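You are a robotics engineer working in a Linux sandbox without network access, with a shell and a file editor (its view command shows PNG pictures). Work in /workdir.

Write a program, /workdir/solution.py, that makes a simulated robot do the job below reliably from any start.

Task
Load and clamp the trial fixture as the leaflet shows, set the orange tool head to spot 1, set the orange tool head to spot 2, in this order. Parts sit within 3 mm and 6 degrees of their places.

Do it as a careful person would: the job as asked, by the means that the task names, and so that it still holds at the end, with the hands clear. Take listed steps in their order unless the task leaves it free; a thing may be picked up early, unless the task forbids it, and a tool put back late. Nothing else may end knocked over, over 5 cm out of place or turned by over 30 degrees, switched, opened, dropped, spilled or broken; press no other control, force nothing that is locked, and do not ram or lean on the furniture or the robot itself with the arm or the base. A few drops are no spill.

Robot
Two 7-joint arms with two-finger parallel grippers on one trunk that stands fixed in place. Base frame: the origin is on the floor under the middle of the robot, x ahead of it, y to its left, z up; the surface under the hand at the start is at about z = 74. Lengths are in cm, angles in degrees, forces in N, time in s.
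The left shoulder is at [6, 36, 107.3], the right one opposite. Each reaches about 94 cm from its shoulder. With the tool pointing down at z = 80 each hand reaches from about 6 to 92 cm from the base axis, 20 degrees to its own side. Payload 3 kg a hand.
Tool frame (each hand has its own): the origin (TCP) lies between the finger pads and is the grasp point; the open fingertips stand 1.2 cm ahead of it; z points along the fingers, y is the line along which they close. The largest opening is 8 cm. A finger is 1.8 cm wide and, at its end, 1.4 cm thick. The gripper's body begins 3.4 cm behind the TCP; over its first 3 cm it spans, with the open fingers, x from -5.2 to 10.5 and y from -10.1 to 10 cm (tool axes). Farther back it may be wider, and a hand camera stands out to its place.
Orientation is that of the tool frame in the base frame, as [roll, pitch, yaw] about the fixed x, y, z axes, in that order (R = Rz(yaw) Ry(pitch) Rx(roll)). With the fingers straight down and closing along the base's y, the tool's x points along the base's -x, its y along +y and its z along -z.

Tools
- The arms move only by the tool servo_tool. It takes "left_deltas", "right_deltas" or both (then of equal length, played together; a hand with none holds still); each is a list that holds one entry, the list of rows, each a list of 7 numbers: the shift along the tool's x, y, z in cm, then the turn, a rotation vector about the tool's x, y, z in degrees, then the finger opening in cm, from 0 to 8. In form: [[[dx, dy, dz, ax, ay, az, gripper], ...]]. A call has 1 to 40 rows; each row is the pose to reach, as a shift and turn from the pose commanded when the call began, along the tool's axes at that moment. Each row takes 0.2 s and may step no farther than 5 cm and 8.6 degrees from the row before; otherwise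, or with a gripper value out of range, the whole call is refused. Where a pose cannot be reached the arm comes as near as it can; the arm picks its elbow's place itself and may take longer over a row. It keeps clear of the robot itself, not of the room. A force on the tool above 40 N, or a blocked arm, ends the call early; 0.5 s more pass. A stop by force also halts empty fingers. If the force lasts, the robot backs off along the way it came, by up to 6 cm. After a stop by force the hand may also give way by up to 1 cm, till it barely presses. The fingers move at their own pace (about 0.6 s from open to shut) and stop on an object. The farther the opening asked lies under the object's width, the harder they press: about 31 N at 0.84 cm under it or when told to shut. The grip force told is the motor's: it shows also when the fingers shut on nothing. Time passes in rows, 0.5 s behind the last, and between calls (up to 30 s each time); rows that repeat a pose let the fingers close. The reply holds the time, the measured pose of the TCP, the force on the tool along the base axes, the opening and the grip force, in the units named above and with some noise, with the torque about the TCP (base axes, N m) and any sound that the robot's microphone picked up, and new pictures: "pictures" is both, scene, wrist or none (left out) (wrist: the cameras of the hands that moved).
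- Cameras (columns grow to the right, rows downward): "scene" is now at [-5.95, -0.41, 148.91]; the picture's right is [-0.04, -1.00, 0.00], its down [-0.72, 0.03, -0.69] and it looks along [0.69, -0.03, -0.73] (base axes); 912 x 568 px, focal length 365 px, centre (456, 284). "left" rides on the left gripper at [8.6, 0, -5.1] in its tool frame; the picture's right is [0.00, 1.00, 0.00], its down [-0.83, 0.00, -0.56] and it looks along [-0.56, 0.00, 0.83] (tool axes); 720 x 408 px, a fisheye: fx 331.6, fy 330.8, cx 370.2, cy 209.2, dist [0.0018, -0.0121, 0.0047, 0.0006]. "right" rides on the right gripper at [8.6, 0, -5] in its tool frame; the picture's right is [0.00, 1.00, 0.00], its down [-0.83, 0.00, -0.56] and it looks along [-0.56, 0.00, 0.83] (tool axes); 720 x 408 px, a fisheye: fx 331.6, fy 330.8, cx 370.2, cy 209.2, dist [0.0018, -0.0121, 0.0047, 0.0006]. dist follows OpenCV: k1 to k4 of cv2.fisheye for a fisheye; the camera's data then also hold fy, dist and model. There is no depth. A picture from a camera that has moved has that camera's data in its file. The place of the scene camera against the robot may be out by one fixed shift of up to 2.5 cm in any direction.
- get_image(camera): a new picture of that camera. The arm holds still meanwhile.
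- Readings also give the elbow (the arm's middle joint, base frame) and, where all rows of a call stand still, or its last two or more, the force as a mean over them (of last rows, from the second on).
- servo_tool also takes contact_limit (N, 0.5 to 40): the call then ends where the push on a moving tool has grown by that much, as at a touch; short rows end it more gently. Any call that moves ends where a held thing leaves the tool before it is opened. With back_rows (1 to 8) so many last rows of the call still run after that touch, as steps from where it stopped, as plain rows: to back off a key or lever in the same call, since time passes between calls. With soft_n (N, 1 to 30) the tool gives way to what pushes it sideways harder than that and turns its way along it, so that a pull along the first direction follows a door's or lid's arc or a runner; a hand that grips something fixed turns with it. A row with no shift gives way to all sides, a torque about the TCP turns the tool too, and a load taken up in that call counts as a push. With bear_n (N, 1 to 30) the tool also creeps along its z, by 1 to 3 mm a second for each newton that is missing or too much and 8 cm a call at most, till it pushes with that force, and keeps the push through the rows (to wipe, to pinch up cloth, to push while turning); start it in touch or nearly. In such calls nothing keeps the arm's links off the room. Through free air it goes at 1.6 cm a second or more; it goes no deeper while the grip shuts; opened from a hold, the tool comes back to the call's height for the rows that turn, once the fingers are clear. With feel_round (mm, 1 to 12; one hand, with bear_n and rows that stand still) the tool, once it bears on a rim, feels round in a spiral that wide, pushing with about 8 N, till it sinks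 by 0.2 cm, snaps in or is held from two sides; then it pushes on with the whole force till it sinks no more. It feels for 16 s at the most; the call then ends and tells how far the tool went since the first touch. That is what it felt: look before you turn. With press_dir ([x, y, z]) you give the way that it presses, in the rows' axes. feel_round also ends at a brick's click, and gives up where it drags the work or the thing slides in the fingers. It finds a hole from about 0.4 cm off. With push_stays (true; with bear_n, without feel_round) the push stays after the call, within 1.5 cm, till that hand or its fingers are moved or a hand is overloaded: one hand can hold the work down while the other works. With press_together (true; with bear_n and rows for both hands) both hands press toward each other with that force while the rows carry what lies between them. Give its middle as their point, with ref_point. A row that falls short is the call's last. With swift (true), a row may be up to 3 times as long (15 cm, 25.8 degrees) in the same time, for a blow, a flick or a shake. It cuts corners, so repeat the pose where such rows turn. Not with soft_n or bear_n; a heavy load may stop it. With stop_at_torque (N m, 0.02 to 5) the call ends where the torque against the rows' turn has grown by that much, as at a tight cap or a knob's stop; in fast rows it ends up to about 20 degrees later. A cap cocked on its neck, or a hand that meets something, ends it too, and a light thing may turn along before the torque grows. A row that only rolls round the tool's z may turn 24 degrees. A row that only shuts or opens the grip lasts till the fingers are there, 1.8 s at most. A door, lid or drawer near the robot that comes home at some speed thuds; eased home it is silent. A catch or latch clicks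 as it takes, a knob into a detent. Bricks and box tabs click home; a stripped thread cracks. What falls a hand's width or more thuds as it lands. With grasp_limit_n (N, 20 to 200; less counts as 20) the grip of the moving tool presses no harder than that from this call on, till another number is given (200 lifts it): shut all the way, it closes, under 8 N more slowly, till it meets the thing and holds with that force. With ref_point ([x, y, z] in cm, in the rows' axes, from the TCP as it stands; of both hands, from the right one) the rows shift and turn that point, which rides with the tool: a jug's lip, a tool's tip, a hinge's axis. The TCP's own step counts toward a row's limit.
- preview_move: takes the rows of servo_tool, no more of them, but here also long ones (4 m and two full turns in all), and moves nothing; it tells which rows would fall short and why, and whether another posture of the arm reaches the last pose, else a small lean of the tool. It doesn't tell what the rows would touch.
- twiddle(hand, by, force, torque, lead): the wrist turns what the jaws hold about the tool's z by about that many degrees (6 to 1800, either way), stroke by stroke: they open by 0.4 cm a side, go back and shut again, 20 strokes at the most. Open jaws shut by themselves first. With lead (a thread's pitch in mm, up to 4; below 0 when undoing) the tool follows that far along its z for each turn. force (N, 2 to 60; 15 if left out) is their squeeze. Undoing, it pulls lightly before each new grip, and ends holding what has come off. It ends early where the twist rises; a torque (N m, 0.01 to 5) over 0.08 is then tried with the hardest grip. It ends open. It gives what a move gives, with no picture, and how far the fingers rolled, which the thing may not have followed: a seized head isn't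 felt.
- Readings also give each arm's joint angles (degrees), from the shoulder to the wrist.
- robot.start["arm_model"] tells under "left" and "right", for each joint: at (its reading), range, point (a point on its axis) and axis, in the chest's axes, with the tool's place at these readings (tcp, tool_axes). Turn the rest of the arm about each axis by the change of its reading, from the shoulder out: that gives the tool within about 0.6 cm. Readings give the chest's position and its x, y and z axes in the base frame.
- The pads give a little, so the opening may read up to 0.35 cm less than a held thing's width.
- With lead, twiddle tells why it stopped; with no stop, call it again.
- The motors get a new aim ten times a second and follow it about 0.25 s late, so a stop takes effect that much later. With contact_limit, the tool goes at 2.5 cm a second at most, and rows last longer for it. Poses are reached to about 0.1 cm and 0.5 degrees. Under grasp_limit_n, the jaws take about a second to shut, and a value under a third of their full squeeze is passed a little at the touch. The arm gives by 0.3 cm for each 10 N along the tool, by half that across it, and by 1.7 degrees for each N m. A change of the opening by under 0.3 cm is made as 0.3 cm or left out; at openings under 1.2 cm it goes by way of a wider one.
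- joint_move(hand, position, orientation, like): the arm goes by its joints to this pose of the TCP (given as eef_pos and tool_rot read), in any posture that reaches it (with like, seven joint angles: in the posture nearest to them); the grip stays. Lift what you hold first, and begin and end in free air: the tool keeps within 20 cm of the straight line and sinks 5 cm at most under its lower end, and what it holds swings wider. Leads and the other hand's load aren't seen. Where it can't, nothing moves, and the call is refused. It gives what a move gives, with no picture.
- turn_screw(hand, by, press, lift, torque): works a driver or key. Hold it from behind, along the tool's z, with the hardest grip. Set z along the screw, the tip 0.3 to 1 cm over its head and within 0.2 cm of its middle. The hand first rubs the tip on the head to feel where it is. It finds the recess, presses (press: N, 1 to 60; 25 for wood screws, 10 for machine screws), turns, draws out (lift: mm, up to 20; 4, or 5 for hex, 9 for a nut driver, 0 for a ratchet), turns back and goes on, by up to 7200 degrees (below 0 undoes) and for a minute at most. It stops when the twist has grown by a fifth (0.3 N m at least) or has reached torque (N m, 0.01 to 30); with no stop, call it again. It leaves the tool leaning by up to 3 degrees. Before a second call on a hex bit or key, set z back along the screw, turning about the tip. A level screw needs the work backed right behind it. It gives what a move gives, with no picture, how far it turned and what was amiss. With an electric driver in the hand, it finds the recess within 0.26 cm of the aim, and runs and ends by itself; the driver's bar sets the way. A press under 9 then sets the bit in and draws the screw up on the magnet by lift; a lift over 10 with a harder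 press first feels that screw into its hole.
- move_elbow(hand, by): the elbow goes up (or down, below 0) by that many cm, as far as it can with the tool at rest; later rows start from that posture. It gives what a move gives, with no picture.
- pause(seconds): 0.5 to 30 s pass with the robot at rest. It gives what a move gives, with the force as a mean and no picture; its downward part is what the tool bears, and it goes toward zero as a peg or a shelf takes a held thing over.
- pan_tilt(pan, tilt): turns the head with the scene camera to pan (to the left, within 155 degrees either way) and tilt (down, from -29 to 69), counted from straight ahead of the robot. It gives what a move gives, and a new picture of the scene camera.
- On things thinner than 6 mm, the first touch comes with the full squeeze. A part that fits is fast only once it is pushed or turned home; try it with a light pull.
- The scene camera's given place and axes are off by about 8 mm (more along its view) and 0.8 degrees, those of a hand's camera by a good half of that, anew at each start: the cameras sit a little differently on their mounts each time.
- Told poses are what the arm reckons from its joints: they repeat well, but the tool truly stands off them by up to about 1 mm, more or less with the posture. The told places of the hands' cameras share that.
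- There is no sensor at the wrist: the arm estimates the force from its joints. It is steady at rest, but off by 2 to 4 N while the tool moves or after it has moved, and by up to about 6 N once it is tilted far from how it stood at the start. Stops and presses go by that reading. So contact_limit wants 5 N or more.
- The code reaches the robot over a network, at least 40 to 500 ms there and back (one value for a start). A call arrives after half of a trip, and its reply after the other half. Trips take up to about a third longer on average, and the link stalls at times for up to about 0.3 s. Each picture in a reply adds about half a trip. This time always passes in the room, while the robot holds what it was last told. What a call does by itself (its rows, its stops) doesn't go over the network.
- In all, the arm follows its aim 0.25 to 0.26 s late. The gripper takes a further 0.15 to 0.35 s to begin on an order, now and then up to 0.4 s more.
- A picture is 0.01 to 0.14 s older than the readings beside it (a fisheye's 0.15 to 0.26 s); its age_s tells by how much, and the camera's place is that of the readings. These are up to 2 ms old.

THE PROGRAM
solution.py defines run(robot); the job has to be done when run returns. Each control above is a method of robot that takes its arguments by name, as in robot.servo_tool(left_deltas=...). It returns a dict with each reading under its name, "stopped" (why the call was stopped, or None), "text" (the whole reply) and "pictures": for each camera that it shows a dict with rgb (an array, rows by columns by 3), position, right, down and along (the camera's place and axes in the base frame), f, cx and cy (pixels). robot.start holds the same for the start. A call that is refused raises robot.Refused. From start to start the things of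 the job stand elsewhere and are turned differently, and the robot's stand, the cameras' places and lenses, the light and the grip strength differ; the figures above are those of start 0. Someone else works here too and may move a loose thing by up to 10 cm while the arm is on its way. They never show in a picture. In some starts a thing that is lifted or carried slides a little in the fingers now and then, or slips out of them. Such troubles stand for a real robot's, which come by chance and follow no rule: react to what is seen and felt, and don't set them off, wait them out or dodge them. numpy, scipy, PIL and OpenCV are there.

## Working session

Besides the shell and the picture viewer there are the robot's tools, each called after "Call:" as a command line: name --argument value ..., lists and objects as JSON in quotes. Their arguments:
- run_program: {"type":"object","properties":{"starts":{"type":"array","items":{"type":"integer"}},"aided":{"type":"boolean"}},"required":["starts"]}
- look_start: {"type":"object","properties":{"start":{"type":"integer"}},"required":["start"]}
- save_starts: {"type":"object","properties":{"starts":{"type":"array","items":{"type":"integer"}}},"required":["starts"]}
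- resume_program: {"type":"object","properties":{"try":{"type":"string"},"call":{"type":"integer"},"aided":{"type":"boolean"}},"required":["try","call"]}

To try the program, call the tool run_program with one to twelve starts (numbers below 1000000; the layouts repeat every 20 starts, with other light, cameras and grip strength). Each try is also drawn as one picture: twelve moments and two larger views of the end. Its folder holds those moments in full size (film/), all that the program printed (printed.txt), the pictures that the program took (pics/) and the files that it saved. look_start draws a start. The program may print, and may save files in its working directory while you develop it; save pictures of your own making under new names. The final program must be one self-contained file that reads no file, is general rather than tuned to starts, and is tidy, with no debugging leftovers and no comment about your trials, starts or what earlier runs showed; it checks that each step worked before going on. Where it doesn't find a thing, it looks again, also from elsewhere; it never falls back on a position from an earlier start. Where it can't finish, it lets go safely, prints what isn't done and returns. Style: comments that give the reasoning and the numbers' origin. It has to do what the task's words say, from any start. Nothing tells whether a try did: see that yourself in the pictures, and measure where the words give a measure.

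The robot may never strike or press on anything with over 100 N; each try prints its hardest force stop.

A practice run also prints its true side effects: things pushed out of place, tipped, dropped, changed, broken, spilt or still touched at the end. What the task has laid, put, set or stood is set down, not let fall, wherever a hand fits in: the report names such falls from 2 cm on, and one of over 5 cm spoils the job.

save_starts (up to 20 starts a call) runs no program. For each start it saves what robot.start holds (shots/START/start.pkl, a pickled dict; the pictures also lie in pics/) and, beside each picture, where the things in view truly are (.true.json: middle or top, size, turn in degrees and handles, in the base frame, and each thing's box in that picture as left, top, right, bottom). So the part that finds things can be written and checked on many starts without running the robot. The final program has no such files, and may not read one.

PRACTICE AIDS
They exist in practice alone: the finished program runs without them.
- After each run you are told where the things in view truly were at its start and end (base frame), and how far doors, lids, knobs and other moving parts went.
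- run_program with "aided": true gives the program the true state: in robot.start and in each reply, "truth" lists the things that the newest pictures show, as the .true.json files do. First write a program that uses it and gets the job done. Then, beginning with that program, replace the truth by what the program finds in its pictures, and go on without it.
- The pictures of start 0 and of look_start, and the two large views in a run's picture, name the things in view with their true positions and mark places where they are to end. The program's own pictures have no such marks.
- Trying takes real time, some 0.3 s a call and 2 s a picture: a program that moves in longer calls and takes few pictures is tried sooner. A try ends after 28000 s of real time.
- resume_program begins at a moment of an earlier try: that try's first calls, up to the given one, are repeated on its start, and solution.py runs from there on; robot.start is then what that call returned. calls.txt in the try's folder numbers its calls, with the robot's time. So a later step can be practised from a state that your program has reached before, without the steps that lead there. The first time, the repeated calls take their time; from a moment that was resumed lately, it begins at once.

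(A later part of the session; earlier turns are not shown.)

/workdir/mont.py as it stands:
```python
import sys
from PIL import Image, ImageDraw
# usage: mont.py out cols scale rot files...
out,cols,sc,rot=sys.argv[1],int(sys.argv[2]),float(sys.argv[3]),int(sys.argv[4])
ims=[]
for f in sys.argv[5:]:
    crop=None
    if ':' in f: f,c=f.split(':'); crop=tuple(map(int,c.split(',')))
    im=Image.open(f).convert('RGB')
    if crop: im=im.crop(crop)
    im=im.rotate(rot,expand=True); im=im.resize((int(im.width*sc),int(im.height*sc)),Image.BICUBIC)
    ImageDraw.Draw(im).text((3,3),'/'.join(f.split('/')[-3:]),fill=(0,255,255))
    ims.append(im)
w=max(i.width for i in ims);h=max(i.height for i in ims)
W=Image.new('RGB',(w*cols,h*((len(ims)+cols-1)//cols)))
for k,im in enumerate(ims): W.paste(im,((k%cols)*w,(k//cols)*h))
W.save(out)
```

```bash
cd /workdir; cat runs/006*/printed.txt | sed -E 's/ \[[-0-9., ]+\]$//; s/cmd \[[^]]*\] //; s/.size.: \[[^]]*\], //; s/ +/ /g' | grep -v '>> \[\]' | cut -c1-420
```

```text
left t 2.1 at [ 45.01 45.02 108.01] [-179.8, 0.1, 179.9] f [ 0.2 -2.2 1.2] w 8.0
right t 5.3 at [ 55.53 -11.29 92. ] [-179.9, -0.1, -90.0] f [0.1 0.6 0.6] w 4.0
right t 6.9 at [ 55.55 -11.31 81.04] [-179.9, -0.1, -90.0] f [-1.4 0.5 -0.3] w 4.0
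right t 8.5 at [ 55.56 -11.29 77.32] [-179.9, -0.1, -90.1] f [0.2 0.4 0.2] w 4.0
right t 10.6 at [ 55.57 -11.27 77.4 ] [-179.8, 0.0, -90.0] f [-0.2 0.3 3. ] w 1.1
 >> ["right joints allow a turn about the tool's z of: [220.0, -180.0]"]
right t 12.2 at [ 55.54 -11.32 91.99] [-179.9, -0.1, -90.0] f [0. 0. 0.2] w 1.1
 >> ["right joints allow a turn about the tool's z of: [180.0, -180.0]"]
right t 14.6 at [61.99 19.81 92.03] [-179.8, -0.2, -90.0] f [-0.6 -0.4 0.4] w 1.1
right t 16.1 at [62.08 19.77 81.58] [-179.8, -0.1, -90.0] f [ 0.1 0. -0.2] w 1.1
TRUE {'name': 'locating pin', 'centre': [62.1, 19.8, 80.3], 'yaw': 45.0, 'tilt': 0, 'foot_top_z': [78.2, 82.5]}
right t 19.1 at [62.02 19.8 79.17] [-179.9, 0.0, -90.0] f [-1.6 -0.8 3.8] w 1.1
 >> ["right joints allow a turn about the tool's z of: [170.0, -170.0]"]
TRUE {'name': 'locating pin', 'centre': [62.0, 19.8, 78.0], 'yaw': 45.0, 'tilt': 0, 'foot_top_z': [75.8, 80.1]}
right t 21.1 at [62.04 19.8 78.97] [-179.9, 0.0, -90.0] f [-0.2 0.4 0.1] w 3.0
right t 22.3 at [62. 19.79 92.06] [-179.9, 0.0, -90.0] f [ 0.3 -0.1 -2. ] w 3.0
TRUE {'name': 'locating pin', 'centre': [62.0, 19.8, 77.9], 'yaw': 45.0, 'tilt': 0, 'foot_top_z': [75.8, 80.1]}
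right t 25.0 at [44.06 -9.32 91.98] [-179.8, 0.1, -90.1] f [-0.2 0.2 0.7] w 4.0
right t 26.6 at [44.02 -9.31 80.99] [-179.9, 0.0, -90.0] f [ 0.4 -0.1 1.4] w 4.0
right t 28.2 at [44. -9.31 77.29] [-179.9, 0.0, -90.0] f [-0.4 0.4 0.7] w 4.0
right t 30.1 at [44. -9.31 77.3 ] [-179.9, 0.0, -90.0] f [-0.4 0.6 0.8] w 1.65
 >> ["right joints allow a turn about the tool's z of: [220.0, -200.0]"]
right t 31.7 at [44.01 -9.29 92. ] [-180.0, 0.0, -90.0] f [ 0.5 -0.9 -0.6] w 1.65
 >> ["right joints allow a turn about the tool's z of: [170.0, -150.0]"]
right t 33.5 at [62.07 -5.74 92.02] [-179.9, 0.0, -90.0] f [ 0. -0.5 0.7] w 1.65
right t 35.0 at [62.06 -5.76 81.58] [-179.9, 0.0, -90.0] f [ 0. -0.6 1.1] w 1.65
TRUE {'name': 'locating pin', 'centre': [62.1, -5.7, 80.4], 'yaw': -80.0, 'tilt': 0, 'foot_top_z': [78.3, 82.6]}
right t 38.0 at [62.02 -5.8 78.97] [-179.9, 0.0, -90.0] f [-1.1 -1.7 -0.4] w 1.65
 >> ["right joints allow a turn about the tool's z of: [210.0, -180.0]"]
TRUE {'name': 'locating pin', 'centre': [62.0, -5.8, 78.0], 'yaw': -79.0, 'tilt': 0, 'foot_top_z': [75.8, 80.1]}
right t 39.9 at [62.02 -5.79 78.97] [-179.9, 0.0, -90.0] f [-0.8 -1.5 -0.2] w 3.05
right t 41.2 at [62.06 -5.81 91.99] [-179.9, 0.0, -90.1] f [ 0.8 2.2 -1.2] w 3.05
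TRUE {'name': 'locating pin', 'centre': [62.0, -5.8, 77.9], 'yaw': -79.0, 'tilt': 0, 'foot_top_z': [75.8, 80.1]}
right t 44.4 at [ 59.14 -18.72 92.04] [179.8, 0.1, -177.2] f [ 0.1 0.5 -0.3] w 7.98
right t 46.0 at [ 59.13 -18.68 80.02] [179.9, 0.0, -177.1] f [-0.8 -0.6 -0.6] w 7.98
right t 47.6 at [ 59.16 -18.72 75.42] [179.9, 0.0, -177.1] f [-0.2 0.4 0.3] w 7.98
right t 49.5 at [ 59.15 -18.73 75.42] [179.8, 0.0, -177.1] f [0.3 0.6 1.2] w 5.59
 >> ["right joints allow a turn about the tool's z of: [140.0, -260.0]"]
right t 51.3 at [ 59.11 -18.71 89.47] [179.8, -0.1, -177.1] f [ 0.7 0. -5. ] w 5.59
 >> ["right joints allow a turn about the tool's z of: [110.0, -260.0]"]
right t 54.2 at [62.98 7.04 89.55] [-179.6, 0.1, -90.3] f [ 0.1 0.1 -4.6] w 5.59
right t 55.3 at [63.06 7.03 82.67] [-179.9, 0.0, -89.9] f [-0.2 -0.6 -3.6] w 5.59
right t 56.4 at [62.01 7.02 82.37] [180.0, 0.0, -90.0] f [ 0.1 -1.4 -4.4] w 5.59
TRUE {'name': 'short cross member', 'centre': [62.0, 7.1, 81.8], 'yaw': 90.0, 'tilt': 0, 'foot_top_z': [80.9, 82.7]}
STOP stopped in row 14 (right hand): the force on the tool changed by as much as was asked; the commanded pose now lies on the row's line, as far along as the tool got
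right t 60.2 at [62.09 7.01 79.4 ] [179.9, 0.0, -89.9] f [-0.5 -0.9 -2.4] w 5.59
 >> ["right joints allow a turn about the tool's z of: [190.0, -180.0]", "stopped in row 14 (right hand): the force on the tool changed by as much as was asked; the commanded pose now lies on the row's line, as far along as the tool got"]
TRUE {'name': 'short cross member', 'centre': [62.1, 7.0, 78.9], 'yaw': 90.0, 'tilt': 0, 'foot_top_z': [78.0, 79.7]}
right t 62.2 at [62.09 7. 79.4 ] [179.9, 0.0, -90.0] f [-0.2 -0.1 0.2] w 6.99
right t 63.5 at [61.91 6.96 91.96] [179.8, 0.0, -90.0] f [ 0. -0.2 -0.5] w 6.99
TRUE {'name': 'short cross member', 'centre': [62.1, 7.0, 78.8], 'yaw': 90.0, 'tilt': 0, 'foot_top_z': [78.0, 79.7]}
right t 66.7 at [ 54.79 -35.03 100. ] [179.9, 0.2, 179.7] f [ 0.8 0.1 -0.5] w 6.99
left t 69.0 at [ 47.11 29.26 100.03] [-179.9, -0.1, 127.2] f [-0.4 0.1 -0.2] w 3.02
left t 70.8 at [45.44 28.1 82.48] [-179.8, -0.1, 127.2] f [0.2 1.1 0.6] w 3.02
left t 72.4 at [45.45 28.1 77.52] [-179.9, -0.1, 127.3] f [-0.5 0.2 1.8] w 3.02
left t 74.3 at [45.45 28.12 77.53] [-179.9, -0.1, 126.8] f [-0.5 0.4 1.9] w 0.22
 >> ["left joints allow a turn about the tool's z of: [220.0, -210.0]"]
left t 75.3 at [45.39 28.07 80.49] [-179.8, -0.1, 126.7] f [-0.3 -1.2 -2.3] w 0.22
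left t 79.2 at [46.94 40.02 80.51] [179.9, 0.2, -110.2] f [ 1.3 0.3 -0.7] w 0.22
STOP stopped in row 7 (left hand): the force on the tool changed by as much as was asked; the commanded pose now lies on the row's line, as far along as the tool got
left t 81.7 at [46.94 40.05 77.56] [179.9, 0.2, -110.1] f [-0.3 1.6 0.7] w 0.22
left t 83.3 at [46.94 40.05 77.56] [179.9, 0.1, -110.1] f [-0.4 1.3 0.8] w 3.02
left t 85.8 at [47.09 39.99 97.98] [179.9, 0.1, -110.1] f [ 0.6 2.1 -0.5] w 3.02
{'name': 'seat bracket', 'centre': [45.1, 40.8, 76.0], 'yaw': -110.0, 'tilt': 0, 'foot_top_z': [74.0, 78.0]}
left t 89.2 at [47.1 39.96 97.96] [-179.8, 0.1, 159.9] f [-0.8 -3. 0.3] w 3.02
left t 92.7 at [46.64 38.95 92.44] [-179.9, -34.7, 70.3] f [ 0.5 -1.1 0.3] w 3.02
left t 95.0 at [46.57 38.97 81.43] [180.0, -34.6, 70.3] f [ 1.4 -0.3 -0.7] w 3.02
left t 96.4 at [46.6 38.94 77.48] [-179.9, -34.7, 70.3] f [ 1. -1.5 -1.3] w 3.02
left t 98.3 at [46.58 38.93 77.48] [-179.9, -34.7, 69.8] f [ 0.4 -1. -1.8] w 0.23
 >> ["left joints allow a turn about the tool's z of: [180.0, -260.0]"]
left t 99.8 at [46.59 39.01 91.43] [180.0, -34.7, 70.2] f [ 1.3 -1.6 -2.1] w 0.23
 >> ["left joints allow a turn about the tool's z of: [160.0, -170.0]"]
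left t 102.6 at [50.12 13.62 91.62] [-179.9, -34.7, 90.0] f [ 0.3 -1.6 -0.6] w 0.23
left t 104.8 at [64.21 12.35 91.63] [-179.9, -34.7, 90.0] f [ 1.6 -1.2 -1.2] w 0.23
left t 106.1 at [64.12 12.31 84.43] [-179.9, -34.7, 89.9] f [0.6 0.5 1.1] w 0.23
TRUE {'name': 'seat bracket', 'centre': [62.1, 13.6, 83.0], 'yaw': -90.0, 'tilt': 0, 'foot_top_z': [80.9, 85.0]}
STOP stopped in row 13 (left hand): the force on the tool changed by as much as was asked; the commanded pose now lies on the row's line, as far along as the tool got
left t 109.7 at [64.15 12.27 81.72] [-179.9, -34.7, 89.9] f [ 0. -0.2 1. ] w 0.23
 >> ["left joints allow a turn about the tool's z of: [170.0, -200.0]", "stopped in row 13 (left hand): the force on the tool changed by as much as was asked; the commanded pose now lies on the row's line, as far along as the tool got"]
TRUE {'name': 'seat bracket', 'centre': [62.1, 13.5, 80.3], 'yaw': -90.0, 'tilt': 0, 'foot_top_z': [78.2, 82.3]}
left t 111.5 at [64.14 12.26 81.72] [-179.9, -34.7, 90.0] f [ 0. -0.4 1. ] w 1.63
left t 113.7 at [64.07 12.34 97.9 ] [-179.9, -34.7, 90.0] f [ 1. -1.4 0.1] w 1.63
TRUE {'name': 'seat bracket', 'centre': [62.1, 13.5, 80.2], 'yaw': -90.0, 'tilt': 0, 'foot_top_z': [78.2, 82.3]}
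left t 116.9 at [ 44.93 44.9 107.89] [179.9, 0.3, -179.8] f [ 0.2 -1.7 -0.4] w 1.63
right t 118.4 at [ 55.99 -31.32 89.97] [-179.8, 0.0, -165.3] f [-0.3 0.3 0.2] w 3.99
right t 119.8 at [ 56.02 -31.33 81.02] [-179.9, 0.0, -165.4] f [0.5 0.7 0.2] w 3.99
right t 121.4 at [ 56.05 -31.3 77.88] [-179.9, 0.0, -165.4] f [-0.3 0. 0.4] w 3.99
right t 123.4 at [ 56.03 -31.3 77.87] [-179.9, 0.0, -165.4] f [-0.5 -0.1 0.5] w 1.84
 >> ["right joints allow a turn about the tool's z of: [170.0, -240.0]"]
right t 124.8 at [ 55.98 -31.37 90. ] [-179.9, 0.0, -165.4] f [-0.4 -0.5 -1.1] w 1.84
 >> ["right joints allow a turn about the tool's z of: [130.0, -200.0]"]
right t 127.8 at [61.9 15.91 89.96] [-179.9, 0.1, -179.9] f [-0.7 0.2 0.8] w 1.84
right t 129.9 at [61.94 15.87 81.93] [-179.9, 0.0, -179.9] f [-0.1 -0.3 0.1] w 1.84
TRUE {'name': 'black weld nut', 'centre': [62.0, 16.0, 81.2], 'yaw': -90.0, 'tilt': 0, 'foot_top_z': [80.7, 81.7]}
STOP stopped in row 11 (right hand): the force on the tool changed by as much as was asked; the commanded pose now lies on the row's line, as far along as the tool got
right t 133.1 at [61.98 15.86 79.74] [-179.9, 0.0, -179.9] f [0.5 0. 1.6] w 1.84
 >> ["right joints allow a turn about the tool's z of: [80.0, -270.0]", "stopped in row 11 (right hand): the force on the tool changed by as much as was asked; the commanded pose now lies on the row's line, as far along as the tool got"]
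TRUE {'name': 'black weld nut', 'centre': [62.0, 15.9, 79.0], 'yaw': -90.0, 'tilt': 0, 'foot_top_z': [78.5, 79.5]}
right t 134.9 at [61.98 15.86 79.74] [-179.9, 0.0, -179.9] f [0.7 0. 1.5] w 2.64
right t 136.2 at [61.93 15.88 91.99] [-179.9, 0.0, -179.9] f [-0.4 -0.5 -0.4] w 2.64
TRUE {'name': 'black weld nut', 'centre': [62.0, 15.9, 79.0], 'yaw': -90.0, 'tilt': 0, 'foot_top_z': [78.5, 79.5]}
right t 139.6 at [ 57.43 -37.14 89.93] [179.8, 0.0, 151.9] f [-0.6 0.6 1. ] w 4.04
right t 141.0 at [ 57.42 -37.07 80.98] [179.8, 0.0, 152.0] f [ 0.4 -1. 0.3] w 4.04
right t 142.5 at [ 57.45 -37.1 77.83] [179.8, 0.0, 152.0] f [-0.1 -0.5 0.9] w 4.04
right t 144.5 at [ 57.45 -37.09 77.83] [179.8, 0.0, 152.0] f [-0.1 -0.7 1.1] w 1.85
 >> ["right joints allow a turn about the tool's z of: [130.0, -280.0]"]
right t 145.9 at [ 57.37 -37.05 89.97] [179.8, 0.0, 152.0] f [ 0.3 -1.6 0.7] w 1.85
 >> ["right joints allow a turn about the tool's z of: [100.0, -240.0]"]
right t 148.9 at [61.93 11.11 90.02] [-180.0, 0.0, 179.9] f [ 0.5 0.2 -0.7] w 1.84
right t 151.0 at [61.92 11.13 81.97] [179.9, 0.0, 179.9] f [1.3 0.6 0.8] w 1.84
TRUE {'name': 'black weld nut', 'centre': [62.2, 11.2, 81.3], 'yaw': -31.0, 'tilt': 0, 'foot_top_z': [80.8, 81.7]}
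STOP stopped in row 7 (right hand): the force on the tool changed by as much as was asked; the commanded pose now lies on the row's line, as far along as the tool got
right t 153.2 at [61.84 11.09 80.9 ] [-180.0, -0.1, 179.9] f [-0.5 0.7 1.7] w 1.84
 >> ["right joints allow a turn about the tool's z of: [90.0, -270.0]", "stopped in row 7 (right hand): the force on the tool changed by as much as was asked; the commanded pose now lies on the row's line, as far along as the tool got"]
 >> ["right joints allow a turn about the tool's z of: [90.0, -270.0]", 'the right tool went since the first touch: [-0.03, -0.07, -1.12]', 'stopped in row 3 (right hand): it sank and bears again, or is held from two sides; the commanded pose is now the measured one']
felt [61.82 11. 79.7 ] [-0.18 -0.1 0.05]
TRUE {'name': 'black weld nut', 'centre': [62.1, 11.1, 79.0], 'yaw': -30.0, 'tilt': 0, 'foot_top_z': [78.5, 79.5]}
right t 158.0 at [61.82 11.01 79.7 ] [179.7, 0.2, 179.9] f [0. 0.7 0.1] w 2.64
right t 159.3 at [62.03 11.1 92. ] [179.8, 0.3, 179.9] f [ 1.8 0.5 -0.3] w 2.64
TRUE {'name': 'black weld nut', 'centre': [62.1, 11.1, 79.0], 'yaw': -30.0, 'tilt': 0, 'foot_top_z': [78.5, 79.5]}
right t 162.3 at [ 55.01 -35.08 99.96] [179.7, 0.1, -179.9] f [ 0.4 -0.3 -0.3] w 2.64
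left t 164.7 at [49.18 13.38 96.03] [-180.0, 30.4, -179.8] f [ 0.8 1.3 -1. ] w 4.03
left t 167.2 at [46.76 13.56 85.37] [-179.8, 30.4, -179.7] f [1.8 0.7 0.3] w 4.03
left t 169.6 at [49.31 13.53 81.06] [-179.9, 30.3, -179.9] f [1.2 0.8 0.7] w 4.03
left t 171.5 at [49.32 13.49 81.05] [179.7, 30.4, 179.8] f [ 1.7 -1.9 0.8] w 1.58
left t 172.8 at [49.48 13.5 82.01] [179.7, 23.4, 179.8] f [ 3.4 -3. -4.4] w 1.58
 >> ["left joints allow a turn about the tool's z of: [320.0, -150.0]"]
[-0.21, 0.53, -0.22]
STOP None
left t 174.3 at [50.03 13.49 83.64] [179.5, 13.6, 179.6] f [-3.9 -2.2 -5.3] w 1.59
 >> ["left joints allow a turn about the tool's z of: [290.0, -140.0]"]
[-0.17, 0.29, -0.3]
left t 176.0 at [51.32 13.52 85.44] [-179.9, 4.2, -179.9] f [-1.5 -5.1 -4.3] w 1.59
 >> ["left joints allow a turn about the tool's z of: [280.0, -90.0]"]
[-0.11, 0.21, -0.04]
left t 177.5 at [52.61 13.49 86.45] [-179.9, -5.5, -179.8] f [-1.6 -4.5 -4.9] w 1.59
 >> ["left joints allow a turn about the tool's z of: [270.0, -100.0]"]
[-0.2, 0.42, 0.0]
left t 178.8 at [53.63 13.51 86.96] [-179.8, -12.2, -179.8] f [-3.1 -3.9 -4.5] w 1.59
 >> ["left joints allow a turn about the tool's z of: [270.0, -100.0]"]
[-0.16, 0.44, -0.01]
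left t 179.8 at [54.55 13.49 87.24] [-179.9, -17.1, -179.7] f [-2.3 -4.3 -5.3] w 1.59
 >> ["left joints allow a turn about the tool's z of: [270.0, -100.0]"]
[0.0, 0.36, 0.17]
left t 180.9 at [55.33 13.5 87.4 ] [-180.0, -20.9, -179.7] f [-2.2 -5.5 -3.2] w 1.59
 >> ["left joints allow a turn about the tool's z of: [270.0, -100.0]"]
[-0.18, 0.24, -0.21]
left t 182.1 at [56.04 13.51 87.45] [-179.9, -25.1, -179.6] f [-2.9 -5. -2.4] w 1.59
 >> ["left joints allow a turn about the tool's z of: [260.0, -110.0]", 'heard: click']
[-0.13, 0.29, 0.07]
left t 183.0 at [56.09 13.5 87.47] [-179.9, -26.2, -179.8] f [-11.1 -3. -4.1] w 1.59
 >> ["left joints allow a turn about the tool's z of: [260.0, -110.0]"]
[-0.13, -0.12, -0.02]
left t 185.3 at [56.09 13.5 87.48] [-179.9, -26.2, -179.8] f [-0.6 -1.1 -0.1] w 3.99
left t 186.9 at [56.03 13.67 99.79] [-179.9, -26.3, -179.8] f [-0.6 -0.8 0.6] w 3.99
[{'name': 'left toggle clamp', 'centre': [57.1, 13.5, 83.3], 'handles': [[56.1, 13.5, 86.4]], 'moves': 'turns', 'axis': [0.0, -1.0, 0.0], 'pivot': [56.1, 13.5, 80.6], 'now': -0.0, 'shut_open': [0.0, 85.0]}, {'name': 'right toggle clamp', 'centre': [53.5, 0.5, 81.8], 'handles': [[50.3, 0.5, 81.1]], 'moves': 'turns', 'axis': [0.0, -1.0, 0.0], 'pivot': [56.1, 0.5, 80.6], 'now': 85.0, 'shut_open': [0.0, 85.0]}]
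left t 188.6 at [62.19 32.68 99.23] [-179.8, 0.4, -179.8] f [-1.5 0.7 0.9] w 4.99
left t 190.4 at [62.22 32.6 91.7 ] [180.0, 0.4, -179.7] f [ 1.1 -0.6 0.9] w 4.99
left t 192.5 at [62.21 32.54 91.74] [-180.0, 0.5, -179.9] f [ 1.8 -3. 0.7] w 2.19
left t 194.1 at [62.26 31.19 91.72] [180.0, 0.4, -179.7] f [-0.5 1.8 1.7] w 2.19
 >> ["left joints allow a turn about the tool's z of: [250.0, -120.0]"]
left t 196.0 at [62.22 27.17 91.72] [-180.0, 0.4, -179.6] f [-2.8 1.1 -0.2] w 2.19
 >> ["left joints allow a turn about the tool's z of: [250.0, -110.0]"]
left t 199.1 at [62.24 17.14 91.72] [-180.0, 0.3, -179.5] f [-3.6 3. 0.4] w 2.19
 >> ["left joints allow a turn about the tool's z of: [260.0, -100.0]"]
left t 201.0 at [62.22 13.54 91.74] [-180.0, 0.3, -179.6] f [-2.5 -0.4 -0.5] w 2.19
 >> ["left joints allow a turn about the tool's z of: [260.0, -100.0]", 'heard: click']
left t 202.9 at [62.23 10.14 91.72] [-180.0, 0.3, -179.5] f [-7.5 2.1 0.2] w 2.19
 >> ["left joints allow a turn about the tool's z of: [270.0, -100.0]"]
left t 205.2 at [62.23 4.07 91.73] [-180.0, 0.3, -179.5] f [-5. 2.5 -3.6] w 2.19
 >> ["left joints allow a turn about the tool's z of: [270.0, -90.0]"]
left t 207.0 at [62.24 0.54 91.74] [-180.0, 0.3, -179.6] f [-4.5 0. -3. ] w 2.19
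 >> ["left joints allow a turn about the tool's z of: [270.0, -90.0]", 'heard: click']
left t 209.1 at [62.24 0.52 91.74] [-180.0, 0.3, -179.6] f [ 0.2 0.5 -0.2] w 4.99
STOP None
left t 210.6 at [ 62.28 0.73 102.19] [-179.5, 0.7, -179.6] f [ 0.8 -1.5 -0.2] w 4.99
left t 213.6 at [ 45.03 44.96 108.2 ] [179.9, 0.1, 179.9] f [ 1.2 -0.7 -2. ] w 4.99
```

```bash
cd /workdir; P=runs/006_start0/pics; F=($(ls $P/*.png | tail -n +4)); echo ${#F[@]} ${F[@]##*/}; python3 mont.py pics/a.png 3 0.92 180 ${F[0]} ${F[1]} ${F[2]} ${F[3]} ${F[5]} ${F[6]} ${F[15]} ${F[16]} ${F[17]} ${F[19]} ${F[20]} ${F[22]} ${F[29]} ${F[31]} ${F[33]} ${F[35]} ${F[39]} ${F[49]}
```

```text
57 002_right.png 004_right.png 005_right.png 006_right.png 008_right.png 010_right.png 013_right.png 015_right.png 017_right.png 018_right.png 019_right.png 021_right.png 022_right.png 025_right.png 027_right.png 030_right.png 031_right.png 032_right.png 035_right.png 036_right.png 040_right.png 043_right.png 046_right.png 048_left.png 050_left.png 052_left.png 059_left.png 062_left.png 063_left.png 066_left.png 067_left.png 071_left.png 074_left.png 076_left.png 079_right.png 080_right.png 081_right.png 082_right.png 084_right.png 086_right.png 089_right.png 091_right.png 092_right.png 093_right.png 095_right.png 096_right.png 097_right.png 100_right.png 103_right.png 106_right.png 109_left.png 112_left.png 123_left.png 125_left.png 126_left.png 128_left.png 139_left.png
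```

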